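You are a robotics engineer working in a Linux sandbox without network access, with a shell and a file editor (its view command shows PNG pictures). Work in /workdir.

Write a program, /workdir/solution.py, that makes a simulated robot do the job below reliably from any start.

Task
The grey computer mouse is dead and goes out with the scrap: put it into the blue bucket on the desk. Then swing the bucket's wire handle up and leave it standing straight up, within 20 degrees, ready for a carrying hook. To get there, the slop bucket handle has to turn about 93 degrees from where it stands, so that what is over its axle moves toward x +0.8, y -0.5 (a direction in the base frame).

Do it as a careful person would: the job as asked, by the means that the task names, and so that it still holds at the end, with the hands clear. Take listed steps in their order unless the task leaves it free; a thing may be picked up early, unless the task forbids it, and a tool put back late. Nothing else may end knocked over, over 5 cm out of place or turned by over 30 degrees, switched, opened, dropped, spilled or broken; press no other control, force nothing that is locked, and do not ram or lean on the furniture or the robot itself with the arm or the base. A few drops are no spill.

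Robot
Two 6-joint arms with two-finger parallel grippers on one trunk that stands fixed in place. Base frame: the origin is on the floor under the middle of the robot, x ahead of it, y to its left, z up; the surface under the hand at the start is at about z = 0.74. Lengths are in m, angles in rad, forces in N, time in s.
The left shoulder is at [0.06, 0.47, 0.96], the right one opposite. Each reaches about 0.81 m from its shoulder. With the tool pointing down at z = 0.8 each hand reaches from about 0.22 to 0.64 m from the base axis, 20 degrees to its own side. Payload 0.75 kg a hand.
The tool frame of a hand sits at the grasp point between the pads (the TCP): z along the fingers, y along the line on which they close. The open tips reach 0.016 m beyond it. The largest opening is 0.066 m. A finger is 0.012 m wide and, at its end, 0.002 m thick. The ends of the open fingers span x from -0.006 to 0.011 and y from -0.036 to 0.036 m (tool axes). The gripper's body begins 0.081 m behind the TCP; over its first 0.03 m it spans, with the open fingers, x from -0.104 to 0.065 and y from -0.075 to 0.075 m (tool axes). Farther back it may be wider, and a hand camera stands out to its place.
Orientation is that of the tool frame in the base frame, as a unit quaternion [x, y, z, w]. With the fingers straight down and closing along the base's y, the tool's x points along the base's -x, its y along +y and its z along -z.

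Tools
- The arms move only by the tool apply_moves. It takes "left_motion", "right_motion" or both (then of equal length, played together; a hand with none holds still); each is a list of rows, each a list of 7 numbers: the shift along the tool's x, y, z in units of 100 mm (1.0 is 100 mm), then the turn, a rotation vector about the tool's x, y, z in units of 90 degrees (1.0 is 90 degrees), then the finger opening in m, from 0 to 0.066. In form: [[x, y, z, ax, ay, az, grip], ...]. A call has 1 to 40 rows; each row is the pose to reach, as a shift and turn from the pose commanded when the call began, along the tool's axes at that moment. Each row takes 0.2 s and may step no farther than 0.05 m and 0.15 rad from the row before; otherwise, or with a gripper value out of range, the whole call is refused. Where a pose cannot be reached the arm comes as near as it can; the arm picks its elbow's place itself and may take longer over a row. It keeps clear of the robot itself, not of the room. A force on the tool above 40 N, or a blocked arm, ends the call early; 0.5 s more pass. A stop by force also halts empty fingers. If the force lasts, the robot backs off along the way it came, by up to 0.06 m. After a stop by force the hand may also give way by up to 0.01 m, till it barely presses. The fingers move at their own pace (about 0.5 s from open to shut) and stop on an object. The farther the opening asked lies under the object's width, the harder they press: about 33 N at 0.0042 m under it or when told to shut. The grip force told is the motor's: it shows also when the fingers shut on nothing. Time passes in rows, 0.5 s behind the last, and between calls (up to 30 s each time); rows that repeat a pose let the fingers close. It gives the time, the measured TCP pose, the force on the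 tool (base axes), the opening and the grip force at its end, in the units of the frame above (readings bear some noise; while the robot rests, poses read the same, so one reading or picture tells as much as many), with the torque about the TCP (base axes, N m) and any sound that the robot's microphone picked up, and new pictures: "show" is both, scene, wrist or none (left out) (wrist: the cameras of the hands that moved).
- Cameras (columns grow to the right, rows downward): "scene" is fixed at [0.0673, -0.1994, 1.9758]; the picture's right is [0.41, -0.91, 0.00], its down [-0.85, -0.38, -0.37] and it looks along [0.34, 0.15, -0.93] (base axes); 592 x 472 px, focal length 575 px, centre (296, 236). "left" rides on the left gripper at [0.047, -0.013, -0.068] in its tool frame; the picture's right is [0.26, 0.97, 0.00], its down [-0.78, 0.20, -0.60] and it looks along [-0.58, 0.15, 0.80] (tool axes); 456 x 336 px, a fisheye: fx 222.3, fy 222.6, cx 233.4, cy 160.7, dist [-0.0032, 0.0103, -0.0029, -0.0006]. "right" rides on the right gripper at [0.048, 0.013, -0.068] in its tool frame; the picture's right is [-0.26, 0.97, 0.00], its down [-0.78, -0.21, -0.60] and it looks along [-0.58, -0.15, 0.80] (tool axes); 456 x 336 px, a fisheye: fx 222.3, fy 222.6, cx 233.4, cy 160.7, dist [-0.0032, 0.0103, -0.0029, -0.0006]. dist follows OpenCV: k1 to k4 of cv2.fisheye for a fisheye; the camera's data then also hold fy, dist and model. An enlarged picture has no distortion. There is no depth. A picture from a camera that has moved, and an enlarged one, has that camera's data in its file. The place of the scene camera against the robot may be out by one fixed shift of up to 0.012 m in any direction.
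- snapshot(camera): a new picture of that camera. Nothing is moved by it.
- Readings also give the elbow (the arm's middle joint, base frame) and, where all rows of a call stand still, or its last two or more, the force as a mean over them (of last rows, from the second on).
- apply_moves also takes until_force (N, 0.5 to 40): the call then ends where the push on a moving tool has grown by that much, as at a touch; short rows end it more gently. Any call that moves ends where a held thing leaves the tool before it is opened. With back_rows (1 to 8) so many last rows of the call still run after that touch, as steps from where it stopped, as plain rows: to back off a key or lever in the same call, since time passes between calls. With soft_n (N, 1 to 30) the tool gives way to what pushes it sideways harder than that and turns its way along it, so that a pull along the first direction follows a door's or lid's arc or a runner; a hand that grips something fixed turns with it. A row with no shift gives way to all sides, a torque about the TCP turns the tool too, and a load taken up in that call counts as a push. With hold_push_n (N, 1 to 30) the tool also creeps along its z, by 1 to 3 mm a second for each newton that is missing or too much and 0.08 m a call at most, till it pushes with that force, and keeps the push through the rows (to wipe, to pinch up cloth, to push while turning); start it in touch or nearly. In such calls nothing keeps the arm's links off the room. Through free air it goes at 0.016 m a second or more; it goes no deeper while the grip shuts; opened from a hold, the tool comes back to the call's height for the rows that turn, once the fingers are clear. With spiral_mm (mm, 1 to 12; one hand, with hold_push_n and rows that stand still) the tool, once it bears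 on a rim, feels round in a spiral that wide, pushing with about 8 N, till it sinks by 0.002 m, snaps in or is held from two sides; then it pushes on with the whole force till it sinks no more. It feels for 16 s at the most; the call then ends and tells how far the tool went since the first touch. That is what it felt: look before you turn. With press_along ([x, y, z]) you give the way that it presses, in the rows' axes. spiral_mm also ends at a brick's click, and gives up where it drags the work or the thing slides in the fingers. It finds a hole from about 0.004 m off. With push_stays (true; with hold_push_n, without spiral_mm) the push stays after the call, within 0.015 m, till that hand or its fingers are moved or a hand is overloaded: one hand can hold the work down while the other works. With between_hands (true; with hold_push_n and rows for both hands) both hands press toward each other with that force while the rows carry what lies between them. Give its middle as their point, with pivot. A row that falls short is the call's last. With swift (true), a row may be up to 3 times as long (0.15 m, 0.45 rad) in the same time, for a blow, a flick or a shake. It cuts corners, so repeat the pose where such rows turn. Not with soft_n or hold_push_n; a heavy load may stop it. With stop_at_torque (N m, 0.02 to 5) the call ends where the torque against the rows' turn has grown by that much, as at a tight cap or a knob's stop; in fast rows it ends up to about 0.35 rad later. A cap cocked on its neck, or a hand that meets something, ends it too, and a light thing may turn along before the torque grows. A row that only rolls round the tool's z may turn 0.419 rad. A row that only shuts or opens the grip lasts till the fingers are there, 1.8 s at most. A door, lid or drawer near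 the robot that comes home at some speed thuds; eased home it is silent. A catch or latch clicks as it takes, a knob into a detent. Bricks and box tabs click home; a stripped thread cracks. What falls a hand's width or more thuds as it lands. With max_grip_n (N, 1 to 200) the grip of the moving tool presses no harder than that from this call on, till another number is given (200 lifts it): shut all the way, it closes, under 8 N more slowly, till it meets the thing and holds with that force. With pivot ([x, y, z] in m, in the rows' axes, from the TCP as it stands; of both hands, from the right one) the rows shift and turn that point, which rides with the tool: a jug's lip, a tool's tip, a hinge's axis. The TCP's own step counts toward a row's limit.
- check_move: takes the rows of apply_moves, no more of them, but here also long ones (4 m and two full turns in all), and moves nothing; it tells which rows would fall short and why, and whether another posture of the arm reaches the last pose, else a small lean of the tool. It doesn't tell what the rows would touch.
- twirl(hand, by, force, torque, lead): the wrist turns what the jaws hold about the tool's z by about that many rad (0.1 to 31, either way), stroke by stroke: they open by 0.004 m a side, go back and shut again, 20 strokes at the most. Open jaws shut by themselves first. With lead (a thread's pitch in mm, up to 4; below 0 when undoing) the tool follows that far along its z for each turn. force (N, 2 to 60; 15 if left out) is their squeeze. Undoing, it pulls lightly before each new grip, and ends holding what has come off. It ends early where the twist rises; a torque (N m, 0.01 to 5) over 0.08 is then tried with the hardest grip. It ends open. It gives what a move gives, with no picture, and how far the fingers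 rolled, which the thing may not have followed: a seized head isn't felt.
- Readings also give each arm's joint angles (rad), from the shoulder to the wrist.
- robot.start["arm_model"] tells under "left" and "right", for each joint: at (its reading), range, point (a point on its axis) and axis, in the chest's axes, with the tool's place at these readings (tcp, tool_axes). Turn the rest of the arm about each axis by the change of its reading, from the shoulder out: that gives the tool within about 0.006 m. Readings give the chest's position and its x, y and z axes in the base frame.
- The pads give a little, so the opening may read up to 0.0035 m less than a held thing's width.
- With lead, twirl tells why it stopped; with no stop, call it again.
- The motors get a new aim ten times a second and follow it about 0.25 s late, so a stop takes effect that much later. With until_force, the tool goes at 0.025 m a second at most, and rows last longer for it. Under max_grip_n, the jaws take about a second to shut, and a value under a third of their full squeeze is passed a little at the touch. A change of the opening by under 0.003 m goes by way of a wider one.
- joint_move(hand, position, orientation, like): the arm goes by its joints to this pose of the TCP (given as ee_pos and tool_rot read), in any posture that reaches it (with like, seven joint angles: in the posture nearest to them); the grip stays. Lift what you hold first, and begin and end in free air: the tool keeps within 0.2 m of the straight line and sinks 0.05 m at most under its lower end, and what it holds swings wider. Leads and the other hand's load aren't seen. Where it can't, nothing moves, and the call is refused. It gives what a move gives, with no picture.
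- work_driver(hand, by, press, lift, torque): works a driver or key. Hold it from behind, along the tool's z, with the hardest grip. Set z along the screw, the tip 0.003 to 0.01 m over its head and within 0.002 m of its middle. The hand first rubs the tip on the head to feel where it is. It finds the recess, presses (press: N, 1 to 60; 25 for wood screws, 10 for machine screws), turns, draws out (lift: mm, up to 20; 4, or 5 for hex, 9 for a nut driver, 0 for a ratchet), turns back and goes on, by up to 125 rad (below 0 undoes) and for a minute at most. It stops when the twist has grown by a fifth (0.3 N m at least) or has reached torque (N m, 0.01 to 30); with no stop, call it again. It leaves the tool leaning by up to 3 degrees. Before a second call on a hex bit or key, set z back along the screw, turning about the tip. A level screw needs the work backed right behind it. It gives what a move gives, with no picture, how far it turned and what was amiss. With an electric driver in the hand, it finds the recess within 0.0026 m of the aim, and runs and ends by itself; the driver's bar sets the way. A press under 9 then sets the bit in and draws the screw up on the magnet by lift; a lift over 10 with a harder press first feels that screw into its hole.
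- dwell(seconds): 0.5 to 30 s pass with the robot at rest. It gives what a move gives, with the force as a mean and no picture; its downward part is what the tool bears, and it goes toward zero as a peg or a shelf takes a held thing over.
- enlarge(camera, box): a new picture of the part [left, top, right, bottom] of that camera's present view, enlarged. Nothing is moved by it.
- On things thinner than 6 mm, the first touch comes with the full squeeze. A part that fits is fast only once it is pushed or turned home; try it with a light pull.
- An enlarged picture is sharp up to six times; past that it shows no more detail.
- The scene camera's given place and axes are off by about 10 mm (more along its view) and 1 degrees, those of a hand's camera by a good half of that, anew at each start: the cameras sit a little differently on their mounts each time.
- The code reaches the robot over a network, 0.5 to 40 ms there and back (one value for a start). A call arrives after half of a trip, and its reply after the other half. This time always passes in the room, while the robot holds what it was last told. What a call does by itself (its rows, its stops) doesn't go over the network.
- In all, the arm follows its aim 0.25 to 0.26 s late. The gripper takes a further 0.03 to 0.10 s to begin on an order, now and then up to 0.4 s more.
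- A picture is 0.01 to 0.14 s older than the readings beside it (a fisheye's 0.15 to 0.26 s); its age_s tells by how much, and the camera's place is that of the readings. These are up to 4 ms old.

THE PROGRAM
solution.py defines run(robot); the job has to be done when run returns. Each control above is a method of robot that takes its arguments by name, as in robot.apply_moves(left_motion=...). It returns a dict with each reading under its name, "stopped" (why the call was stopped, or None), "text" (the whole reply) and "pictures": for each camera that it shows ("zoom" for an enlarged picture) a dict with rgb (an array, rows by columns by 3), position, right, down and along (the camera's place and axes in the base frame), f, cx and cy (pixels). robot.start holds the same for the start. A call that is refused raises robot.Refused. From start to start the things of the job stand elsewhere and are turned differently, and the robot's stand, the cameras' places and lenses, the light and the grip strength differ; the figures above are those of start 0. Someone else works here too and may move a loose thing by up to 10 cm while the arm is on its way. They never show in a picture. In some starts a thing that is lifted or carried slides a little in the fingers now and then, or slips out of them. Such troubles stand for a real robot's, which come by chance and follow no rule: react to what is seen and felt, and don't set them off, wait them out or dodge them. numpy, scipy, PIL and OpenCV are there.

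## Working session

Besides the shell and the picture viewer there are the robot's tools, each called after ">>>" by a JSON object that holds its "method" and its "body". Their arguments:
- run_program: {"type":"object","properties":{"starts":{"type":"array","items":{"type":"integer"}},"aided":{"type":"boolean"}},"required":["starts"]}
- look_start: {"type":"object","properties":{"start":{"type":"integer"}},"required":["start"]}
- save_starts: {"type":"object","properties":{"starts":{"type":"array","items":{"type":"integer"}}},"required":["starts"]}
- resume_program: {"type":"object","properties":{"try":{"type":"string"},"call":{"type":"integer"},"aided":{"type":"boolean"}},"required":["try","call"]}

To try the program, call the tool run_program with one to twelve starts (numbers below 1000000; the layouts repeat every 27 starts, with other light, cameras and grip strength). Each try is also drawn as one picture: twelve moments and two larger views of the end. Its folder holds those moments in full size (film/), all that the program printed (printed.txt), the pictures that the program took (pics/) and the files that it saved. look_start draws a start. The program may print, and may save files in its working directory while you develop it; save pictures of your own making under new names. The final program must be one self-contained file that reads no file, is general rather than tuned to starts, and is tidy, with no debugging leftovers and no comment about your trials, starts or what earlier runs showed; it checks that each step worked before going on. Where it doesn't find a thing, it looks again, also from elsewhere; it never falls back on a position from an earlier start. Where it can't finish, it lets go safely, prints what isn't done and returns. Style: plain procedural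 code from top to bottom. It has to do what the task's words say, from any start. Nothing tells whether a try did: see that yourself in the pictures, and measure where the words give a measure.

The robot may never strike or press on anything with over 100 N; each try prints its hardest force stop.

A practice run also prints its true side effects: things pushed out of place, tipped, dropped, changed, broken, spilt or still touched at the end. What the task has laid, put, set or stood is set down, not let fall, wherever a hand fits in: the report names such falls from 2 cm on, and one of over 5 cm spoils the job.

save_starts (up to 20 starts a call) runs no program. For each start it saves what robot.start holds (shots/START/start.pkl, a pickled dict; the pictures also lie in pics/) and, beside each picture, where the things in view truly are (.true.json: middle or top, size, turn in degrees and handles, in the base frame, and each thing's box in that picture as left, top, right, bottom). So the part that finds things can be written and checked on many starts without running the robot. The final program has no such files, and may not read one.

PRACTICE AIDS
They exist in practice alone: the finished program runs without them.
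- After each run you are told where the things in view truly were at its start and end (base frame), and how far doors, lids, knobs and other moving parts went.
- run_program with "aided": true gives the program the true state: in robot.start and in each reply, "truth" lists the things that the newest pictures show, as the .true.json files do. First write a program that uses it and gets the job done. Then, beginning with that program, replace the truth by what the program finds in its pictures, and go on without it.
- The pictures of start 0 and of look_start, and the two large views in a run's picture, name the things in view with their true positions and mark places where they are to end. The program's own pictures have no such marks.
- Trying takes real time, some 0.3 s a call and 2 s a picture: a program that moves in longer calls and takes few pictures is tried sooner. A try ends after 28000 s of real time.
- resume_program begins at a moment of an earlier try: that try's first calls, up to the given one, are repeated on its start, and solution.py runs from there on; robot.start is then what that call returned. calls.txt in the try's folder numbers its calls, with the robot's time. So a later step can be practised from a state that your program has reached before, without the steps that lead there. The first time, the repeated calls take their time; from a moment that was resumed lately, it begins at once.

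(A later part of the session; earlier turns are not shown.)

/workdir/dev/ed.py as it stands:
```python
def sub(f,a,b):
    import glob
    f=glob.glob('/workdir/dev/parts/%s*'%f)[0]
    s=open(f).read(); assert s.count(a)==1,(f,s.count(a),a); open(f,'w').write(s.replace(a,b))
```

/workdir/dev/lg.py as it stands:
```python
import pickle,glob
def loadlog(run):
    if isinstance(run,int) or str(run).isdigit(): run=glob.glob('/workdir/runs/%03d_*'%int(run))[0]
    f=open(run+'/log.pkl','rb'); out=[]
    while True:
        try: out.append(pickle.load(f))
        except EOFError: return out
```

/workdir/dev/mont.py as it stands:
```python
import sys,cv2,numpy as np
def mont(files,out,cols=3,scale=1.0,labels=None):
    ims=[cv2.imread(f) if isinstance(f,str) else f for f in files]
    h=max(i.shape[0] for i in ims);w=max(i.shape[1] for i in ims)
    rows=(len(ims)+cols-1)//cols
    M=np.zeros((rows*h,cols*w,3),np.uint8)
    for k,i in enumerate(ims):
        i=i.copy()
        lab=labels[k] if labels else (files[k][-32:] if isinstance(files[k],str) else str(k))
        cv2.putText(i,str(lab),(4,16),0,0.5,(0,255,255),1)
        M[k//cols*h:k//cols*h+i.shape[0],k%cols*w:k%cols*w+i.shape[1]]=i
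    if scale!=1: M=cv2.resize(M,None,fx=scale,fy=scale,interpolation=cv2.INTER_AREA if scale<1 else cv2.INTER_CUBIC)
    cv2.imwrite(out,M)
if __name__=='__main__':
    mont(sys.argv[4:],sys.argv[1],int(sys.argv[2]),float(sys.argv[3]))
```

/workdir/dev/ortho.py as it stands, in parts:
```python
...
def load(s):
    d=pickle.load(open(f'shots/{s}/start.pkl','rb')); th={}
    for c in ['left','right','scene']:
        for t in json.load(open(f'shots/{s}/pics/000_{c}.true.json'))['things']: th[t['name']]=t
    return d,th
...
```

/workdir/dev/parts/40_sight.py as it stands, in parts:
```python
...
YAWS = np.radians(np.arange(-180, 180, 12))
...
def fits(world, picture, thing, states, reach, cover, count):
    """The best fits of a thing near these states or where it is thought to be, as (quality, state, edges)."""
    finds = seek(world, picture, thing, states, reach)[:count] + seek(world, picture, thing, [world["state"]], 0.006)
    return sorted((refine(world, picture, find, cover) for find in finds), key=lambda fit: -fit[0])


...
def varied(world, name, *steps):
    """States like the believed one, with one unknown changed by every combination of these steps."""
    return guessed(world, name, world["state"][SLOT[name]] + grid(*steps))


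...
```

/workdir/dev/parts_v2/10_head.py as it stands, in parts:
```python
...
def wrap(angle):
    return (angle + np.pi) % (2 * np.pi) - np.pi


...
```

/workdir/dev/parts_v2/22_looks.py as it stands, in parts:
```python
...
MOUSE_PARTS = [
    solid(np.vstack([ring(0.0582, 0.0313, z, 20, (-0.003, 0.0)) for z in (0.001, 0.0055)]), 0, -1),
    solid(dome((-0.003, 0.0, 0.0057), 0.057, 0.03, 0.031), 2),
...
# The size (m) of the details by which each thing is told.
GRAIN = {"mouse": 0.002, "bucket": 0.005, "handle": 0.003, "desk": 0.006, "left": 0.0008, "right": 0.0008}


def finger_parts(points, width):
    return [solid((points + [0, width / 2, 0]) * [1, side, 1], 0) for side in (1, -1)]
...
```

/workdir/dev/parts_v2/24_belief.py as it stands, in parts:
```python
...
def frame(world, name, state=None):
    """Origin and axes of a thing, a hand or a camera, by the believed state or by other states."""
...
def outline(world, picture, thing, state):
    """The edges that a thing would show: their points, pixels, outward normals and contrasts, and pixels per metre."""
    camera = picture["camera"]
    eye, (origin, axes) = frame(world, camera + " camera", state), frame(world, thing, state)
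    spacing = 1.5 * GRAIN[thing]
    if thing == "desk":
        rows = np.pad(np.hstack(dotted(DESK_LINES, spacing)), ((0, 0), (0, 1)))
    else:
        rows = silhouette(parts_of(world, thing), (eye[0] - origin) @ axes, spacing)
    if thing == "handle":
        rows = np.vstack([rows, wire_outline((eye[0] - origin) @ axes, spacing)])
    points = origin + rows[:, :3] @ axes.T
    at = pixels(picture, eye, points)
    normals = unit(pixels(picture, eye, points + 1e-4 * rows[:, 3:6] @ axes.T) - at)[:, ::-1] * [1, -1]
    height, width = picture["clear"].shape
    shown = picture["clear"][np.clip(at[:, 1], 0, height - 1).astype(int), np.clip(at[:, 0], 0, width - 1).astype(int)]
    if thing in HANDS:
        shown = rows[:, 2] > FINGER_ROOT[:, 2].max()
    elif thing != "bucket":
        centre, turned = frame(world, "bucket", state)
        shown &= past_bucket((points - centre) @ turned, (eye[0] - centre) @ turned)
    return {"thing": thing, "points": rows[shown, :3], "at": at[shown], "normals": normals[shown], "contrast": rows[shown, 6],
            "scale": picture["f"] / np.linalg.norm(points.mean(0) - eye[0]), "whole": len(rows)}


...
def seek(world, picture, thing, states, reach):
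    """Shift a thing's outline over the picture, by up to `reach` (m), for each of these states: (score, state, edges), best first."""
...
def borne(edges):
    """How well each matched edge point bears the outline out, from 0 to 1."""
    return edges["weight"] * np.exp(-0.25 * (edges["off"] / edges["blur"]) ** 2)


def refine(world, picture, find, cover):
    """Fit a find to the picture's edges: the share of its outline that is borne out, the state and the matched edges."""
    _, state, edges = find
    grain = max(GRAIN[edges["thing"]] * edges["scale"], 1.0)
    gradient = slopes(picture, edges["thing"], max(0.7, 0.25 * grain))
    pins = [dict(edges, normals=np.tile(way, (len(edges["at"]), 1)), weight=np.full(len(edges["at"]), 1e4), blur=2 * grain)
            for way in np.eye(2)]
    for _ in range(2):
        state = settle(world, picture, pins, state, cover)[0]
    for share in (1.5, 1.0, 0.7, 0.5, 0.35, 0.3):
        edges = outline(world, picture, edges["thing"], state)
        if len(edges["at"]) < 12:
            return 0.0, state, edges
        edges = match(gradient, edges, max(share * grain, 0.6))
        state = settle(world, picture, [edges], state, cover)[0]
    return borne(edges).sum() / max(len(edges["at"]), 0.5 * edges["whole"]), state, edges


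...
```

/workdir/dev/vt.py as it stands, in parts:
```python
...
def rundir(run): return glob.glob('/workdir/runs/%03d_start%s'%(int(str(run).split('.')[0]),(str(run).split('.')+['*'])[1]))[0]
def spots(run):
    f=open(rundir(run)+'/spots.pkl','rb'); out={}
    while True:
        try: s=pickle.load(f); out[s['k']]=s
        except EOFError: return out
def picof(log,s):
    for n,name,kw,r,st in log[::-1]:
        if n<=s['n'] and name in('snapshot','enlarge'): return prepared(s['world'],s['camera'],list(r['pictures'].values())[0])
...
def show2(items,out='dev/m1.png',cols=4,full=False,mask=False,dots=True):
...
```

View /workdir/dev/m1.png

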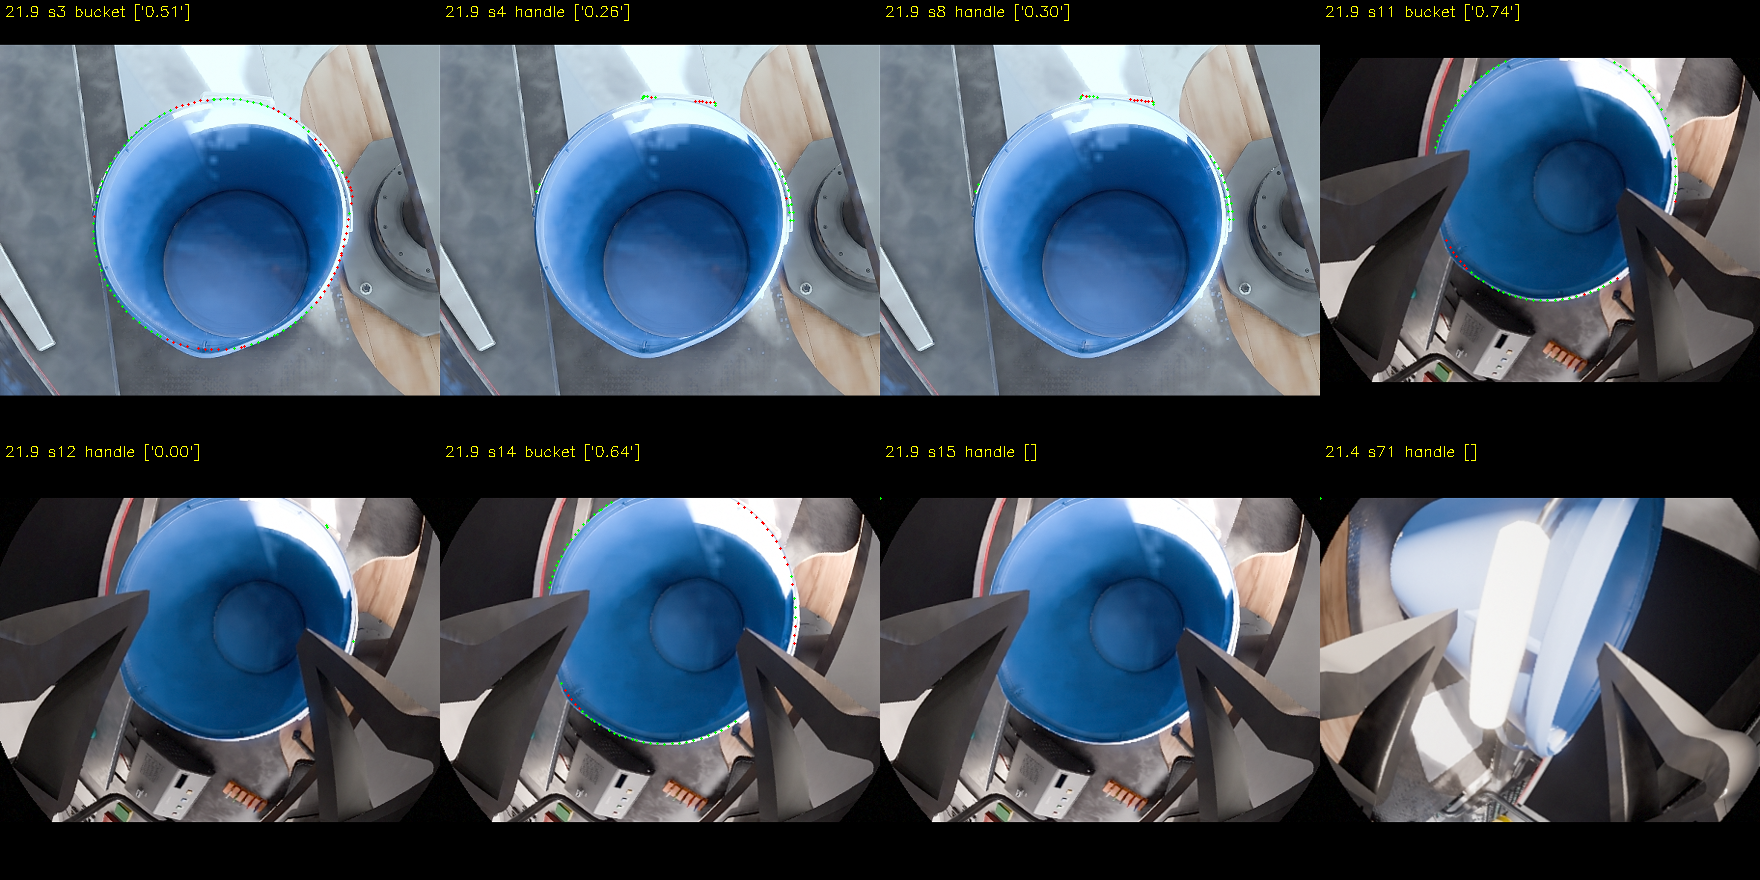

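```bash
cd /workdir && cat dev/gr.py; for r in 14 15 16 18 19 21; do python dev/gr.py $r; done 2>&1 | cut -c1-230
```

```text
# each pinch: believed and true pose of tool relative to mouse, width, and how it ended
exec(open('dev/vt.py').read())
np.set_printoptions(precision=1)
for d in sorted(sum((glob.glob('runs/%03d_*'%int(a)) for a in sys.argv[1:]),[])):
    run='%d.%s'%(int(d[5:8]),d.split('start')[1]); L=loadlog(d); S=spots(run)
    for i,(n,name,kw,r,st) in enumerate(L):
        if st.endswith('pick>fingers'):
            h='left' if 'left_motion' in kw else 'right'
            s=[s for s in S.values() if s['n']<n and s['thing']=='mouse'][-1]; w=s['world']; w['state']=s['found'][0][1]
            p,a=chain(inverse(frame(w,'mouse')),frame(w,h)); tip=p+.016*a[:,2]
            ws=[]; end=''
            for n2,nm,kw2,r2,st2 in L[i:]:
                if h+'_grip_width' not in r2: continue
                if 'left the tool' in r2['text'] or r2[h+'_grip_width']<.02:
                    end='SLIP #%d dt %.1f dz %.0f dxy %.0f'%(n2,r2['time_s']-r['time_s'],1000*(r2[h+'_ee_pos'][2]-r[h+'_ee_pos'][2]),1000*np.linalg.norm(np.subtract(r2[h+'_ee_pos'],r[h+'_ee_pos'])[:2])); break
                if r2[h+'_grip_width']>.06: end='ok %.0fs'%(r2['time_s']-r['time_s']); break
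                ws.append(r2[h+'_grip_width']*1000)
            print(run,'#%d'%n,h[0],'tilt %d'%np.degrees(np.arctan2(-a[0,2],-a[2,2])),'tip',tip*1000,'w %.1f..%.1f'%(ws[0],ws[-1]) if ws else '','F %.0f'%r[h+'_gripper_force'],end)
14.1 #23 r tilt -44 tip [35.2 -0.2 21.6] w 41.2..41.2 F 33 ok 16s
14.1 #46 l tilt 19 tip [38.8 -3.1 13.3] w 41.5..41.5 F 33 SLIP #47 dt 2.6 dz 27 dxy 4
14.1 #74 l tilt 14 tip [37.3  0.1 21. ] w 41.3..41.3 F 33 SLIP #75 dt 2.4 dz 36 dxy 2
14.1 #101 l tilt 12 tip [39.2  0.3 17.4] w 41.2..41.1 F 33 ok 35s
15.25 #24 r tilt -24 tip [38.2 -0.  17.4] w 41.2..41.2 F 32 ok 15s
15.25 #47 l tilt 42 tip [34.5 -1.8 13.5] w 41.7..41.7 F 32 SLIP #49 dt 4.4 dz 156 dxy 92
15.3 #23 r tilt -41 tip [34.5 -0.4 19.7] w 41.4..41.4 F 33 ok 15s
15.3 #46 l tilt 17 tip [36.7 -2.6 14.9] w 41.2..41.2 F 33 SLIP #50 dt 5.5 dz 201 dxy 23
15.3 #74 l tilt 0 tip [39.8  1.1 16. ] w 41.2..41.2 F 33 ok 17s
15.6 #22 r tilt -47 tip [34.5  0.6 21.7] w 41.3..41.3 F 33 SLIP #24 dt 3.9 dz 45 dxy 69
15.6 #48 r tilt -43 tip [34.   0.6 22.5] w 41.4..41.4 F 34 ok 13s
15.6 #71 l tilt 33 tip [35.1  0.3 13.4] w 40.9..40.9 F 33 ok 21s
15.8 #22 r tilt -46 tip [34.  -1.8 20.6] w 41.4..41.4 F 30 ok 15s
15.8 #44 l tilt 0 tip [42.8 -1.7 12.8] w 41.6..41.3 F 30 ok 18s
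16.25 #24 r tilt -12 tip [40.6  0.  11.5] w 41.1..41.1 F 32 ok 17s
16.25 #59 l tilt 38 tip [32.7 -0.2 10.4] w 41.1..41.1 F 32 SLIP #61 dt 4.3 dz 167 dxy 52
16.25 #92 r tilt -17 tip [39.6 -1.6 11.1] w 40.9..40.9 F 32 ok 8s
16.25 #127 l tilt 43 tip [31.3 -1.3 12. ] w 42.2..41.1 F 32 ok 33s
16.7 #24 r tilt -43 tip [35.9  0.1 18.4] w 41.3..41.3 F 33 ok 14s
16.7 #61 l tilt 34 tip [30.5 -0.4 10.7] w 42.6..42.2 F 33 ok 24s
16.8 #25 r tilt -46 tip [35.2 -0.9 17.2] w 41.6..41.3 F 30 ok 15s
16.8 #52 l tilt 3 tip [41.6 -0.4  8.7] w 41.3..41.3 F 30 ok 22s
18.14 #24 r tilt -16 tip [41.5 -1.9 12.8] w 41.2..41.2 F 22 ok 15s
18.14 #57 l tilt 2 tip [38.8 -0.9 10.7] w 41.5..41.5 F 23 ok 26s
18.25 #24 r tilt -18 tip [40.4 -0.7 11.8] w 40.9..40.9 F 32 SLIP #26 dt 4.4 dz 42 dxy 62
18.25 #48 r tilt -20 tip [41.1 -1.5 13.2] w 41.1..41.1 F 32 SLIP #49 dt 2.3 dz 31 dxy 6
18.25 #71 r tilt -20 tip [39.6 -0.7 13.7] w 41.4..41.4 F 32 ok 16s
18.25 #106 l tilt 34 tip [31.6 -1.3 10. ] w 41.3..41.3 F 32 ok 25s
18.26 #25 r tilt -45 tip [34.5  2.3 18.9] w 41.5..41.3 F 33 ok 15s
18.26 #73 l tilt -9 tip [39.8 -0.8 11. ] w 41.3..41.3 F 33 SLIP #74 dt 2.7 dz 29 dxy 5
18.26 #111 l tilt -10 tip [39.   1.2 10.8] w 41.5..41.4 F 33 ok 25s
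18.7 #24 r tilt -43 tip [35.4 -0.8 17.4] w 41.3..41.3 F 33 ok 16s
18.7 #62 l tilt 36 tip [35.1  0.7 15.1] w 41.1..41.1 F 33 ok 21s
18.8 #24 r tilt -46 tip [35.3 -0.6 18.3] w 41.4..41.3 F 30 ok 16s
18.8 #57 l tilt 14 tip [38.2 -0.5 10. ] w 41.3..41.3 F 30 ok 24s
19.14 #24 r tilt -16 tip [41.3 -0.7 10.5] w 41.5..41.5 F 22 ok 16s
19.14 #60 l tilt 1 tip [39.6  0.5 12.4] w 41.4..41.2 F 22 ok 28s
19.21 #24 r tilt -45 tip [35.9  0.1 18.3] w 41.3..41.3 F 22 ok 16s
19.21 #59 l tilt 37 tip [33.8  1.3 11. ] w 41.2..41.2 F 22 ok 30s
19.26 #25 r tilt -45 tip [34.7  1.8 17.3] w 41.4..41.3 F 32 ok 15s
19.26 #55 l tilt 3 tip [40.7  2.2 10.3] w 41.3..41.3 F 33 ok 24s
19.7 #24 r tilt -43 tip [35.6 -0.8 17.9] w 41.3..41.3 F 33 ok 16s
19.7 #62 l tilt 35 tip [34.3 -0.9 13.7] w 41.5..41.5 F 33 ok 26s
21.10 #26 r tilt -27 tip [39.1 -1.4 12.1] w 41.4..41.3 F 33 ok 14s
21.10 #58 l tilt 10 tip [37.8 -1.6  9.5] w 41.1..41.1 F 33 ok 22s
21.11 #24 r tilt -43 tip [36.5  0.5 17.8] w 41.3..41.3 F 33 ok 17s
21.11 #62 l tilt 44 tip [32.5 -0.7 13.1] w 41.2..41.2 F 33 ok 26s
21.13 #24 r tilt -41 tip [35.8  1.1 16.6] w 41.7..41.7 F 25 ok 16s
21.13 #578 l tilt 33 tip [36.8  0.4 11.6] w 41.1..41.1 F 25 ok 29s
21.16 #24 r tilt -28 tip [38.5 -0.6 15.9] w 41.4..41.4 F 33 ok 15s
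21.16 #59 l tilt 37 tip [30.9 -1.4 13.1] w 41.4..41.4 F 33 SLIP #63 dt 5.7 dz 156 dxy 52
21.16 #108 l tilt 21 tip [36.  -0.3 10.1] w 41.3..41.3 F 33 SLIP #112 dt 6.1 dz 161 dxy 29
21.17 #24 r tilt -41 tip [35.8 -0.8 16.8] w 41.1..41.1 F 33 ok 16s
21.4 #24 r tilt -45 tip [35.7 -0.9 17.6] w 41.1..41.1 F 27 ok 15s
21.4 #144 l tilt 22 tip [37.1 -0.4 10.3] w 41.3..41.3 F 27 ok 26s
21.5 #24 r tilt -27 tip [38.2 -0.6 15.8] w 41.2..41.2 F 20 ok 17s
21.5 #56 l tilt 36 tip [34.1 -0.5 12. ] w 41.4..41.3 F 20 ok 26s
```

```bash
cd /workdir && python - <<'E'
exec(open('dev/vt.py').read())
for run,ns in (('21.16',(58,70,107,118)),('16.25',(58,68)),('15.25',(46,55)),('15.3',(45,56))):
  L=loadlog(rundir(run)); print(run)
  for n,name,kw,r,st in L:
    if any(a<=n<=b for a,b in zip(ns[::2],ns[1::2])):
        m=[t for t in r.get('truth',[]) if t['name']=='grey mouse']
        if name=='dwell': continue
        print(n,name[:5],r.get('time_s'),r.get('left_ee_pos'),r.get('left_grip_width'),[(t['centre'],t['yaw'],t['tilt']) for t in m], 'thud' in r['text'])
        if 'left the tool' in r['text']:
            print(np.array(kw['left_motion'])[:,:6].round(2)); 
E
```

```text
21.16
58 snaps None None None [([0.408, -0.088, 0.762], 62.0, 0)] False
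59 apply 88.2 [0.363, -0.0755, 0.7724] 0.0414 [([0.409, -0.087, 0.762], 61.0, 1)] False
60 apply 89.9 [0.3553, -0.0732, 0.7987] 0.0414 [([0.401, -0.086, 0.788], 61.0, 0)] False
62 snaps None None None [([0.4, -0.085, 0.789], 61.0, 0)] False
63 apply 93.9 [0.3284, -0.1142, 0.9288] 0.0 [([0.37, -0.089, 0.762], 58.0, 0)] False
[[-0.14 -0.07 -0.1   0.01 -0.01 -0.03]
 [-0.32 -0.17 -0.28  0.02 -0.01 -0.06]
 [-0.47 -0.26 -0.47  0.03 -0.01 -0.1 ]
 [-0.62 -0.36 -0.66  0.04 -0.01 -0.13]
 [-0.75 -0.45 -0.87  0.06 -0.   -0.16]
 [-0.82 -0.5  -0.98  0.07 -0.   -0.18]
 [-0.85 -0.52 -1.03  0.07  0.   -0.19]
 [-0.85 -0.52 -1.03  0.07  0.   -0.19]]
65 snaps None None None [([0.37, -0.089, 0.762], 58.0, 0)] False
66 apply 97.3 [0.3285, -0.1138, 0.9283] 0.066 [([0.37, -0.089, 0.762], 58.0, 0)] False
68 snaps None None None [([0.37, -0.089, 0.762], 58.0, 0)] False
69 apply 100.8 [0.3282, -0.1023, 1.0768] 0.066 [([0.37, -0.089, 0.762], 58.0, 0)] False
107 snaps None None None [([0.37, -0.089, 0.762], 58.0, 0)] False
108 apply 150.8 [0.3273, -0.0728, 0.7705] 0.0413 [([0.37, -0.089, 0.762], 58.0, 0)] False
109 apply 152.5 [0.3222, -0.0675, 0.7912] 0.0413 [([0.365, -0.084, 0.782], 58.0, 1)] False
111 snaps None None None [([0.365, -0.084, 0.782], 58.0, 1)] False
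112 apply 156.9 [0.3239, -0.1014, 0.931] 0.0 [([0.285, -0.207, 0.019], -23.0, 0)] True
[[-0.08 -0.06 -0.1   0.01 -0.01 -0.01]
 [-0.24 -0.12 -0.32  0.03 -0.03 -0.03]
 [-0.4  -0.17 -0.55  0.05 -0.05 -0.05]
 [-0.54 -0.21 -0.78  0.06 -0.07 -0.07]
 [-0.67 -0.25 -1.02  0.08 -0.09 -0.08]
 [-0.74 -0.27 -1.16  0.09 -0.1  -0.09]
 [-0.77 -0.28 -1.22  0.1  -0.11 -0.1 ]
 [-0.77 -0.28 -1.22  0.1  -0.11 -0.1 ]]
114 snaps None None None [([0.285, -0.207, 0.019], -23.0, 0)] False
115 apply 160.1 [0.3239, -0.1012, 0.9311] 0.066 [([0.285, -0.207, 0.019], -23.0, 0)] False
117 snaps None None None [([0.285, -0.207, 0.019], -23.0, 0)] False
118 apply 163.8 [0.3559, -0.0655, 1.0694] 0.066 [([0.285, -0.207, 0.019], -23.0, 0)] False
16.25
58 snaps None None None [([0.361, -0.204, 0.762], 43.0, 0)] False
59 apply 88.5 [0.3275, -0.1757, 0.7701] 0.0411 [([0.363, -0.207, 0.762], 42.0, 0)] False
60 apply 90.3 [0.3225, -0.172, 0.8006] 0.0411 [([0.358, -0.203, 0.79], 42.0, 3)] False
61 apply 92.8 [0.292, -0.2137, 0.9371] 0.0002 [([0.315, -0.194, 0.762], 48.0, 0)] False
[[-0.14 -0.05 -0.1   0.01 -0.01 -0.02]
 [-0.35 -0.13 -0.28  0.02 -0.03 -0.04]
 [-0.54 -0.21 -0.45  0.03 -0.05 -0.05]
 [-0.71 -0.36 -0.63  0.04 -0.08 -0.03]
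 [-0.88 -0.46 -0.8   0.05 -0.12 -0.02]
 [-0.99 -0.5  -0.9   0.05 -0.14 -0.02]
 [-1.03 -0.52 -0.95  0.06 -0.15 -0.02]
 [-1.03 -0.52 -0.95  0.06 -0.15 -0.02]]
62 apply 94.6 [0.2925, -0.2136, 0.9372] 0.066 [([0.315, -0.194, 0.762], 48.0, 0)] False
64 snaps None None None [([0.315, -0.194, 0.762], 48.0, 0)] False
65 apply 98.0 [0.3432, -0.1647, 1.0691] 0.066 [([0.315, -0.194, 0.762], 48.0, 0)] False
67 snaps None None None [([0.315, -0.194, 0.762], 48.0, 0)] False
68 apply 101.4 [0.4266, -0.0715, 1.1073] 0.066 [([0.315, -0.194, 0.762], 48.0, 0)] False
15.25
46 snaps None None None [([0.372, -0.202, 0.762], 46.0, 0)] False
47 apply 87.3 [0.3377, -0.1723, 0.7725] 0.0417 [([0.374, -0.2, 0.763], 46.0, 1)] False
48 apply 88.9 [0.3319, -0.1652, 0.7901] 0.0417 [([0.368, -0.193, 0.78], 45.0, 1)] False
49 apply 91.7 [0.2469, -0.1565, 0.9286] 0.0004 [([0.237, -0.159, 0.041], 32.0, 32)] True
[[-0.05 -0.06 -0.06  0.   -0.01  0.01]
 [-0.21 -0.22 -0.24  0.02 -0.04  0.02]
 [-0.35 -0.38 -0.44  0.03 -0.07  0.04]
 [-0.48 -0.54 -0.64  0.05 -0.1   0.05]
 [-0.6  -0.69 -0.86  0.06 -0.13  0.06]
 [-0.59 -0.71 -1.06  0.07 -0.13  0.07]
 [-0.48 -0.6  -1.25  0.05 -0.11  0.06]
 [-0.36 -0.49 -1.44  0.04 -0.09  0.06]
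 [-0.23 -0.37 -1.64  0.03 -0.08  0.06]
 [-0.07 -0.23 -1.84  0.02 -0.06  0.06]
 [ 0.09 -0.08 -2.03  0.01 -0.05  0.06]
 [ 0.28  0.1  -2.17 -0.01 -0.03  0.06]
 [ 0.47  0.28 -2.3  -0.03 -0.01  0.06]
 [ 0.67  0.46 -2.43 -0.05  0.01  0.05]
 [ 0.86  0.65 -2.55 -0.06  0.03  0.05]
 [ 1.05  0.89 -2.63 -0.09  0.05  0.06]
 [ 1.22  1.11 -2.71 -0.12  0.08  0.08]
 [ 1.4   1.32 -2.8  -0.15  0.1   0.1 ]
 [ 1.59  1.54 -2.89 -0.18  0.13  0.12]
 [ 1.69  1.68 -2.92 -0.21  0.14  0.1 ]
 [ 1.68  1.72 -2.82 -0.23  0.15  0.04]
 [ 1.7   1.79 -2.72 -0.25  0.15 -0.01]
 [ 1.7   1.85 -2.65 -0.27  0.14 -0.07]
 [ 1.7   1.92 -2.58 -0.29  0.14 -0.13]
 [ 1.71  2.11 -2.51 -0.3   0.14 -0.2 ]
 [ 1.71  2.35 -2.45 -0.32  0.15 -0.26]
 [ 1.73  2.6  -2.42 -0.33  0.15 -0.32]
 [ 1.8   2.88 -2.41 -0.34  0.16 -0.35]
 [ 1.79  3.13 -2.36 -0.35  0.15 -0.34]
 [ 1.77  3.34 -2.31 -0.35  0.14 -0.32]
 [ 1.66  3.44 -2.2  -0.35  0.11 -0.31]
 [ 1.6   3.51 -2.1  -0.35  0.09 -0.3 ]
 [ 1.54  3.58 -1.99 -0.34  0.07 -0.3 ]
 [ 1.5   3.63 -1.88 -0.34  0.05 -0.29]
 [ 1.47  3.68 -1.78 -0.33  0.03 -0.29]
 [ 1.45  3.72 -1.67 -0.31  0.02 -0.28]
 [ 1.45  3.75 -1.56 -0.3   0.02 -0.28]
 [ 1.51  3.61 -1.46 -0.27  0.03 -0.26]
 [ 1.55  3.55 -1.43 -0.26  0.04 -0.25]
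 [ 1.55  3.55 -1.43 -0.26  0.04 -0.25]]
50 apply 93.4 [0.2473, -0.1583, 0.9291] 0.0658 [([0.237, -0.159, 0.041], 32.0, 32)] False
52 snaps None None None [([0.237, -0.159, 0.041], 32.0, 32)] False
53 apply 103.1 [0.2226, 0.5577, 1.1337] 0.0658 [([0.237, -0.159, 0.041], 31.0, 31)] False
55 enlar None None None [([0.237, -0.159, 0.041], 31.0, 31)] False
15.3
45 snaps None None None [([0.386, -0.083, 0.762], 43.0, 0)] False
46 apply 85.3 [0.3542, -0.0543, 0.7759] 0.0412 [([0.387, -0.082, 0.762], 42.0, 0)] False
47 apply 86.8 [0.3511, -0.0497, 0.7982] 0.0412 [([0.384, -0.078, 0.784], 41.0, 0)] False
49 snaps None None None [([0.384, -0.078, 0.784], 41.0, 0)] False
50 apply 90.8 [0.3454, -0.0753, 0.9773] 0.0 [([0.335, -0.061, 0.761], 79.0, 3)] False
[[-0.12  0.09 -0.14 -0.   -0.01 -0.01]
 [-0.27  0.07 -0.39  0.01 -0.03 -0.03]
 [-0.41  0.   -0.65  0.03 -0.04 -0.04]
 [-0.53 -0.06 -0.91  0.05 -0.06 -0.05]
 [-0.62 -0.21 -1.16  0.08 -0.08 -0.05]
 [-0.71 -0.33 -1.42  0.1  -0.09 -0.05]
 [-0.77 -0.15 -1.65  0.1  -0.1  -0.08]
 [-0.76  0.03 -1.85  0.1  -0.1  -0.11]
 [-0.78  0.19 -2.09  0.1  -0.1  -0.14]
 [-0.78  0.35 -2.33  0.1  -0.1  -0.17]
 [-0.76  0.53 -2.55  0.1  -0.11 -0.21]
 [-0.67  0.79 -2.68  0.08 -0.1  -0.26]
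 [-0.57  1.03 -2.82  0.06 -0.09 -0.31]
 [-0.44  1.26 -2.9   0.04 -0.08 -0.36]
 [-0.29  1.48 -2.94  0.01 -0.07 -0.42]
 [-0.21  1.58 -2.92 -0.01 -0.07 -0.45]
 [-0.17  1.63 -2.9  -0.01 -0.06 -0.46]
 [-0.17  1.63 -2.9  -0.01 -0.06 -0.46]]
51 apply 92.6 [0.345, -0.0763, 0.9755] 0.0659 [([0.335, -0.061, 0.761], 79.0, 3)] False
53 snaps None None None [([0.335, -0.061, 0.761], 79.0, 3)] False
54 apply 100.8 [0.2196, 0.553, 1.1336] 0.0659 [([0.335, -0.061, 0.761], 79.0, 3)] False
56 enlar None None None [([0.335, -0.061, 0.761], 79.0, 3)] False
```

```bash
cd /workdir
cat > dev/mkset.py <<'E'
exec(open('dev/vt.py').read())
out=[]
for d in sorted(glob.glob('runs/01[689]_*')+glob.glob('runs/02[1-9]_*')+glob.glob('runs/0[3-9]*')):
    if not glob.glob(d+'/spots.pkl'): continue
    run='%d.%s'%(int(d[5:8]),d.split('start')[1]); L=loadlog(d); S=spots(run); seen=[]
    for k,s in S.items():
        if s['thing']!='mouse' or 'grey mouse' not in s['truth']: continue
        w=s['world']
        if s['states'] is None:
            if s['camera']=='scene': continue
            s['states']=varied(w,'mouse',(0,-.1,.1),(0,-.1,.1),[0],YAWS,[0],[0])
        key=np.r_[frame(w,s['camera']+' camera')[0],frame(w,'mouse')[0],s['truth']['grey mouse']['centre']]
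        if any(np.abs(key-o).max()<.008 for o in seen): continue
        seen.append(key); pic=picof(L,s)
        # keep only the states that led to the best seeks, to save time
        f=seek(w,pic,'mouse',s['states'],s['reach'])[:10]
        out.append(dict(run=run,k=k,world=w,pic=pic,states=np.array([x[1] for x in f]) if f else s['states'][:1],reach=s['reach'],cover=s['cover'],truth=s['truth']['grey mouse']))
pickle.dump(out,open('dev/mouseset.pkl','wb')); print(len(out))
E
timeout 580 python dev/mkset.py; ls -la dev/mouseset.pkl
```

```text
273
-rw-r--r-- 1 agent agent 202732662 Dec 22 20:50 dev/mouseset.pkl
```

```bash
cd /workdir && cat > dev/t7.py <<'E'
# mouse score regression: python dev/t7.py ["patch code"]
exec(open('dev/vt.py').read())
if len(sys.argv)>1: exec(sys.argv[1])
D=pickle.load(open('dev/mouseset.pkl','rb')); T=[];F=[]
for s in D:
    w=s['world']; t=s['truth']; bt=bf=None
    for q,state,e in fits(w,s['pic'],'mouse',s['states'],s['reach'],s['cover'],4):
        o,a=frame(w,'mouse',state); c=o+a@[0,-.0045,.019]; dy=wrap(np.arctan2(a[1,0],a[0,0])-np.radians(t['yaw']+90)); d=np.linalg.norm(c-t['centre'])
        rec=(q,s['run'],s['k'],s['pic']['camera'][0]+('H' if w['holder'] else ''),len(e['at'])/e['whole'],d,dy)
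        if d<.035 and abs(dy)<.15: bt=bt or rec
        elif d>.045 or abs(dy)>.3: bf=bf or rec
    if bt: T.append(bt)
    if bf and (not bt or bf[0]>bt[0]): F.append(bf)
T.sort(); F.sort(reverse=True); fmt=lambda r:'%.2f %s s%d %s v%.2f d%.2f y%.1f'%r
print('true n',len(T),np.percentile([t[0] for t in T],[0,2,5,10,25,50]).round(2),'yaw err',np.sqrt(np.mean([t[6]**2 for t in T])).round(4),'| false n',len(F),np.percentile([t[0] for t in F],[100,95,90,75,50]).round(2))
print('  T',' | '.join(map(fmt,T[:7]))); print('  F',' | '.join(map(fmt,F[:7])))
E
export OMP_NUM_THREADS=1 OPENBLAS_NUM_THREADS=1; time (python dev/t7.py > /tmp/a.txt 2>&1 & python dev/t7.py "MOUSE_PARTS[0]['against']=0" > /tmp/b.txt 2>&1; wait); cat /tmp/a.txt /tmp/b.txt
```

```text
<string>:124: RuntimeWarning: Mean of empty slice.
numpy/_core/_methods.py:136: RuntimeWarning: invalid value encountered in divide
  ret = um.true_divide(
Traceback (most recent call last):
  File "/workdir/dev/t7.py", line 9, in <module>
    rec=(q,s['run'],s['k'],s['pic']['camera'][0]+('H' if w['holder'] else ''),len(e['at'])/e['whole'],d,dy)
                                                                              ~~~~~~~~~~~~^~~~~~~~~~~
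ZeroDivisionError: division by zero
true n 239 [0.41 0.42 0.46 0.49 0.57 0.63] yaw err 0.0323 | false n 32 [0.63 0.44 0.38 0.33 0.28]
  T 0.41 21.17 s21 l v1.00 d0.01 y-0.0 | 0.41 21.13 s78 l v1.00 d0.01 y-0.0 | 0.41 21.13 s149 l v0.93 d0.01 y0.0 | 0.41 21.13 s66 l v0.97 d0.01 y0.0 | 0.42 21.13 s107 l v0.99 d0.01 y-0.0 | 0.42 21.13 s22 l v1.00 d0.01 y-0.0 | 0.42 21.4 s55 lH v0.67 d0.00 y0.0
  F 0.63 21.11 s28 lH v0.64 d0.01 y-0.5 | 0.49 18.25 s46 lH v0.60 d0.00 y-0.3 | 0.40 21.13 s220 lH v0.59 d0.01 y-0.3 | 0.38 21.13 s127 l v0.45 d0.32 y-2.0 | 0.38 21.13 s183 l v0.56 d0.34 y-2.2 | 0.36 21.13 s154 l v0.46 d0.33 y-2.2 | 0.34 21.16 s66 l v1.00 d0.91 y-2.3
real	1m16.014s
user	2m2.840s
sys	0m1.206s
```

```bash
cd /workdir && python - <<'E'
s=open('dev/t7.py').read()
s=s.replace("len(e['at'])/e['whole']","len(e['at'])/max(1,e['whole'])").replace("; d=np.linalg","*(t['tilt']<12); d=np.linalg")
s=s.replace("if len(sys.argv)>1: exec(sys.argv[1])","""def patch(part,a,b):
    global SRC
    SRC[part]=SRC.get(part) or open(glob.glob('dev/parts/%s*'%part)[0]).read(); assert a in SRC[part],a; SRC[part]=SRC[part].replace(a,b); exec(SRC[part],globals())
SRC={}; import warnings; warnings.simplefilter('ignore')
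if len(sys.argv)>1: exec(sys.argv[1])""")
open('dev/t7.py','w').write(s)
exec(open('dev/ed.py').read())
sub('22','for z in (0.001, 0.0055)]), 0, -1),','for z in (0.001, 0.0055)]), 0),')
sub('24','''borne(edges).sum() / max(len(edges["at"]), 0.5 * edges["whole"])''','''borne(edges).sum() / max(len(edges["at"]), IN_VIEW[edges["thing"]] * edges["whole"])''')
sub('22','''GRAIN = {"mouse": 0.002, "bucket": 0.005, "handle": 0.003, "desk": 0.006, "left": 0.0008, "right": 0.0008}
''','''GRAIN = {"mouse": 0.002, "bucket": 0.005, "handle": 0.003, "desk": 0.006, "left": 0.0008, "right": 0.0008}
# A thing that shows less of its outline than this counts for less.
IN_VIEW = {"mouse": 0.7, "bucket": 0.5, "handle": 0.5, "desk": 0.5, "left": 0.5, "right": 0.5}
''')
sub('24','np.linalg.norm(points.mean(0) - eye[0])','np.linalg.norm(np.vstack([points, origin]).mean(0) - eye[0])')
E
export OMP_NUM_THREADS=1 OPENBLAS_NUM_THREADS=1; r(){ python dev/t7.py "$1" > /tmp/a.txt 2>&1 & python dev/t7.py "$2" > /tmp/b.txt 2>&1; wait; echo "## $1"; cat /tmp/a.txt; echo "## $2"; cat /tmp/b.txt; }
r "pass" "patch('24','(cv2.blur(grey, patch) + 20)','np.interp(cv2.blur(grey, patch), [0, 130, 255], [20, 150, 70])')"
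r "for p in MOUSE_PARTS[1:3]: p['against']=1" "for p in MOUSE_PARTS[3:5]: p['against']=1"
r "patch('22','0.057, 0.03, 0.031)','0.057, 0.03, 0.029)')" "patch('22','0.057, 0.03, 0.031)','0.057, 0.031, 0.031)')"
```

```text
## pass
true n 245 [0.41 0.42 0.45 0.47 0.55 0.62] yaw err 0.0229 | false n 28 [0.35 0.34 0.3  0.27 0.24]
  T 0.41 21.13 s149 l v0.93 d0.01 y0.0 | 0.41 21.17 s21 l v1.00 d0.01 y-0.0 | 0.41 21.13 s66 l v0.97 d0.01 y0.0 | 0.41 21.13 s78 l v1.00 d0.01 y-0.0 | 0.41 21.4 s55 lH v0.68 d0.00 y-0.0 | 0.42 21.13 s22 l v1.00 d0.01 y-0.0 | 0.42 18.25 s46 lH v0.60 d0.00 y-0.0
  F 0.35 21.13 s183 l v1.00 d0.89 y1.7 | 0.34 21.16 s66 l v1.00 d0.91 y-2.3 | 0.33 21.16 s48 s v0.86 d1.09 y-2.7 | 0.29 21.16 s71 r v1.00 d0.95 y0.5 | 0.29 21.13 s71 l v1.00 d0.71 y-2.7 | 0.28 21.16 s58 l v0.85 d0.86 y-1.0 | 0.27 21.13 s209 l v1.00 d0.77 y3.1
## patch('24','(cv2.blur(grey, patch) + 20)','np.interp(cv2.blur(grey, patch), [0, 130, 255], [20, 150, 70])')
Traceback (most recent call last):
  File "/workdir/dev/t7.py", line 11, in <module>
    for q,state,e in fits(w,s['pic'],'mouse',s['states'],s['reach'],s['cover'],4):
                     ~~~~^^^^^^^^^^^^^^^^^^^^^^^^^^^^^^^^^^^^^^^^^^^^^^^^^^^^^^^^
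  File "<string>", line 27, in fits
  File "<string>", line 205, in seek
cv2.error: OpenCV(4.12.0) /io/opencv/modules/imgproc/src/templmatch.cpp:1168: error: (-215:Assertion failed) (depth == CV_8U || depth == CV_32F) && type == _templ.type() && _img.dims() <= 2 in function 'matchTemplate'

## for p in MOUSE_PARTS[1:3]: p['against']=1
true n 244 [0.32 0.39 0.4  0.43 0.48 0.53] yaw err 0.0245 | false n 29 [0.33 0.31 0.28 0.27 0.24]
  T 0.32 19.14 s22 lH v0.71 d0.00 y-0.0 | 0.33 16.25 s42 l v1.00 d0.00 y-0.0 | 0.34 16.25 s20 l v1.00 d0.01 y-0.0 | 0.36 18.26 s43 lH v0.62 d0.01 y-0.0 | 0.38 21.4 s20 l v1.00 d0.01 y0.0 | 0.39 16.25 s21 l v1.00 d0.00 y-0.0 | 0.39 21.13 s21 l v1.00 d0.00 y0.0
  F 0.33 21.16 s66 l v1.00 d0.91 y-2.3 | 0.32 21.16 s48 s v0.85 d1.09 y-2.7 | 0.29 21.13 s183 l v0.55 d0.34 y-2.2 | 0.28 21.16 s71 r v0.84 d0.92 y0.4 | 0.28 21.13 s71 l v1.00 d0.70 y-2.7 | 0.28 21.16 s58 l v0.85 d0.86 y-1.0 | 0.27 21.13 s127 l v0.45 d0.32 y-2.0
## for p in MOUSE_PARTS[3:5]: p['against']=1
true n 245 [0.37 0.41 0.43 0.47 0.55 0.61] yaw err 0.023 | false n 28 [0.33 0.31 0.3  0.26 0.24]
  T 0.37 18.25 s44 lH v0.65 d0.01 y-0.0 | 0.39 21.13 s22 l v1.00 d0.01 y-0.0 | 0.40 21.13 s78 l v1.00 d0.01 y-0.0 | 0.41 21.13 s149 l v0.93 d0.01 y0.0 | 0.41 21.4 s55 lH v0.68 d0.00 y-0.0 | 0.41 21.17 s21 l v1.00 d0.01 y-0.0 | 0.41 21.13 s66 l v0.97 d0.01 y0.0
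  F 0.33 21.16 s48 s v0.86 d1.09 y-2.7 | 0.32 21.13 s71 l v0.76 d0.69 y-2.5 | 0.30 21.16 s66 l v1.00 d0.92 y-3.0 | 0.30 21.13 s45 l v0.44 d0.33 y-2.1 | 0.29 21.13 s183 l v0.55 d0.34 y-2.2 | 0.27 21.16 s58 l v0.86 d0.86 y-1.0 | 0.27 21.13 s154 l v0.48 d0.33 y-2.3
## patch('22','0.057, 0.03, 0.031)','0.057, 0.03, 0.029)')
true n 245 [0.39 0.41 0.44 0.47 0.54 0.61] yaw err 0.0232 | false n 28 [0.35 0.33 0.31 0.26 0.24]
  T 0.39 21.17 s21 l v1.00 d0.01 y-0.0 | 0.40 21.13 s149 l v0.93 d0.01 y0.0 | 0.40 21.13 s78 l v1.00 d0.01 y-0.0 | 0.41 21.13 s21 l v1.00 d0.01 y0.0 | 0.41 21.13 s22 l v1.00 d0.01 y-0.0 | 0.41 21.13 s107 l v0.99 d0.01 y-0.0 | 0.41 21.13 s66 l v0.97 d0.01 y0.0
  F 0.35 21.13 s183 l v1.00 d0.87 y1.8 | 0.33 21.16 s66 l v1.00 d0.91 y-2.3 | 0.33 21.16 s48 s v0.86 d1.09 y-2.7 | 0.31 21.16 s71 r v1.00 d0.96 y0.6 | 0.30 21.13 s71 l v1.00 d0.89 y0.0 | 0.27 21.13 s33 s v1.00 d0.58 y2.3 | 0.27 21.13 s127 l v0.42 d0.32 y-2.3
## patch('22','0.057, 0.03, 0.031)','0.057, 0.031, 0.031)')
true n 246 [0.19 0.41 0.44 0.47 0.54 0.6 ] yaw err 0.0227 | false n 28 [0.35 0.32 0.3  0.28 0.26]
  T 0.19 21.13 s39 l v1.00 d0.03 y-0.1 | 0.39 21.13 s149 l v0.92 d0.01 y0.0 | 0.39 21.13 s66 l v0.97 d0.01 y0.0 | 0.40 21.13 s78 l v1.00 d0.01 y-0.0 | 0.40 18.25 s46 lH v0.60 d0.00 y-0.0 | 0.41 21.17 s21 l v1.00 d0.01 y-0.0 | 0.41 21.13 s107 l v0.99 d0.01 y-0.0
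  F 0.35 21.13 s183 l v1.00 d0.89 y1.8 | 0.34 21.16 s66 l v1.00 d0.90 y-2.5 | 0.30 21.16 s71 r v1.00 d0.96 y0.3 | 0.30 21.16 s58 l v1.00 d0.86 y-1.4 | 0.29 21.13 s209 l v1.00 d0.77 y-3.0 | 0.29 21.16 s72 r v1.00 d0.89 y0.4 | 0.29 21.16 s61 l v0.42 d0.85 y-0.5
```

```bash
cd /workdir && export OMP_NUM_THREADS=1 OPENBLAS_NUM_THREADS=1; sed -i 's/T\[:7\]/T[:4]/; s/F\[:7\]/F[:4]/' dev/t7.py; r(){ python dev/t7.py "$1" > /tmp/a.txt 2>&1 & python dev/t7.py "$2" > /tmp/b.txt 2>&1; wait; echo "## $1"; cat /tmp/a.txt; echo "## $2"; cat /tmp/b.txt; }
r "patch('24','(cv2.blur(grey, patch) + 20)','np.interp(cv2.blur(grey, patch), [0, 130, 255], [20, 150, 70]).astype(np.float32)')" "patch('24','(cv2.blur(grey, patch) + 20)','(0*cv2.blur(grey, patch) + 130)')"
r "patch('24','(cv2.blur(grey, patch) + 20)','np.interp(cv2.blur(grey, patch), [0, 130, 255], [100, 220, 100]).astype(np.float32)')" "patch('22','shown[nearer] = part[\"shade\"] != other[\"shade\"]','shown[nearer] = part[\"shade\"] != other[\"shade\"]; contrast[:]=0')"
python - <<'E'
exec(open('dev/vt.py').read())
show2([('21.13',[39,93,183,71]),('21.16',[66,48,71,58])],full=True)
E
```

```text
## patch('24','(cv2.blur(grey, patch) + 20)','np.interp(cv2.blur(grey, patch), [0, 130, 255], [20, 150, 70]).astype(np.float32)')
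true n 245 [0.4  0.43 0.47 0.51 0.58 0.64] yaw err 0.0227 | false n 28 [0.36 0.34 0.3  0.27 0.25]
  T 0.40 21.13 s21 l v1.00 d0.00 y-0.0 | 0.41 21.13 s22 l v1.00 d0.00 y-0.0 | 0.42 21.13 s107 l v0.99 d0.01 y-0.0 | 0.43 18.25 s46 lH v0.60 d0.00 y-0.0
  F 0.36 21.16 s66 l v1.00 d0.91 y-2.2 | 0.35 21.13 s183 l v1.00 d0.89 y1.7 | 0.33 21.16 s48 s v0.85 d1.09 y-2.7 | 0.29 21.16 s71 r v1.00 d0.95 y0.4
## patch('24','(cv2.blur(grey, patch) + 20)','(0*cv2.blur(grey, patch) + 130)')
true n 245 [0.41 0.43 0.45 0.49 0.56 0.63] yaw err 0.0225 | false n 28 [0.41 0.35 0.32 0.26 0.23]
  T 0.41 21.13 s107 l v0.99 d0.01 y-0.0 | 0.41 21.13 s22 l v1.00 d0.00 y-0.0 | 0.42 21.13 s78 l v1.00 d0.01 y-0.0 | 0.43 21.13 s21 l v1.00 d0.00 y0.0
  F 0.41 21.13 s71 l v1.00 d1.02 y-0.9 | 0.35 21.16 s66 l v1.00 d0.91 y-2.2 | 0.35 21.13 s183 l v1.00 d0.89 y1.7 | 0.30 21.16 s48 s v0.86 d1.09 y-2.7
## patch('24','(cv2.blur(grey, patch) + 20)','np.interp(cv2.blur(grey, patch), [0, 130, 255], [100, 220, 100]).astype(np.float32)')
true n 245 [0.4  0.42 0.45 0.49 0.55 0.62] yaw err 0.0226 | false n 28 [0.35 0.32 0.3  0.25 0.23]
  T 0.40 21.13 s22 l v1.00 d0.00 y-0.0 | 0.41 21.13 s107 l v0.99 d0.01 y-0.0 | 0.41 18.25 s46 lH v0.60 d0.00 y-0.0 | 0.42 21.17 s21 l v1.00 d0.01 y-0.0
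  F 0.35 21.13 s183 l v1.00 d0.89 y1.8 | 0.32 21.16 s66 l v1.00 d0.91 y-2.2 | 0.31 21.13 s71 l v0.76 d0.69 y-2.5 | 0.30 21.16 s48 s v0.86 d1.09 y-2.7
## patch('22','shown[nearer] = part["shade"] != other["shade"]','shown[nearer] = part["shade"] != other["shade"]; contrast[:]=0')
true n 245 [0.41 0.44 0.46 0.49 0.56 0.62] yaw err 0.0232 | false n 28 [0.49 0.37 0.34 0.3  0.27]
  T 0.41 21.13 s149 l v0.93 d0.01 y0.0 | 0.41 21.13 s66 l v0.97 d0.01 y0.0 | 0.42 21.13 s21 l v1.00 d0.01 y0.0 | 0.43 21.16 s23 lH v0.63 d0.01 y-0.0
  F 0.49 21.16 s48 s v0.78 d1.08 y-2.8 | 0.37 21.16 s66 l v1.00 d0.91 y-2.1 | 0.37 21.16 s71 r v1.00 d0.95 y0.5 | 0.33 21.13 s183 l v1.00 d0.79 y-2.9
```

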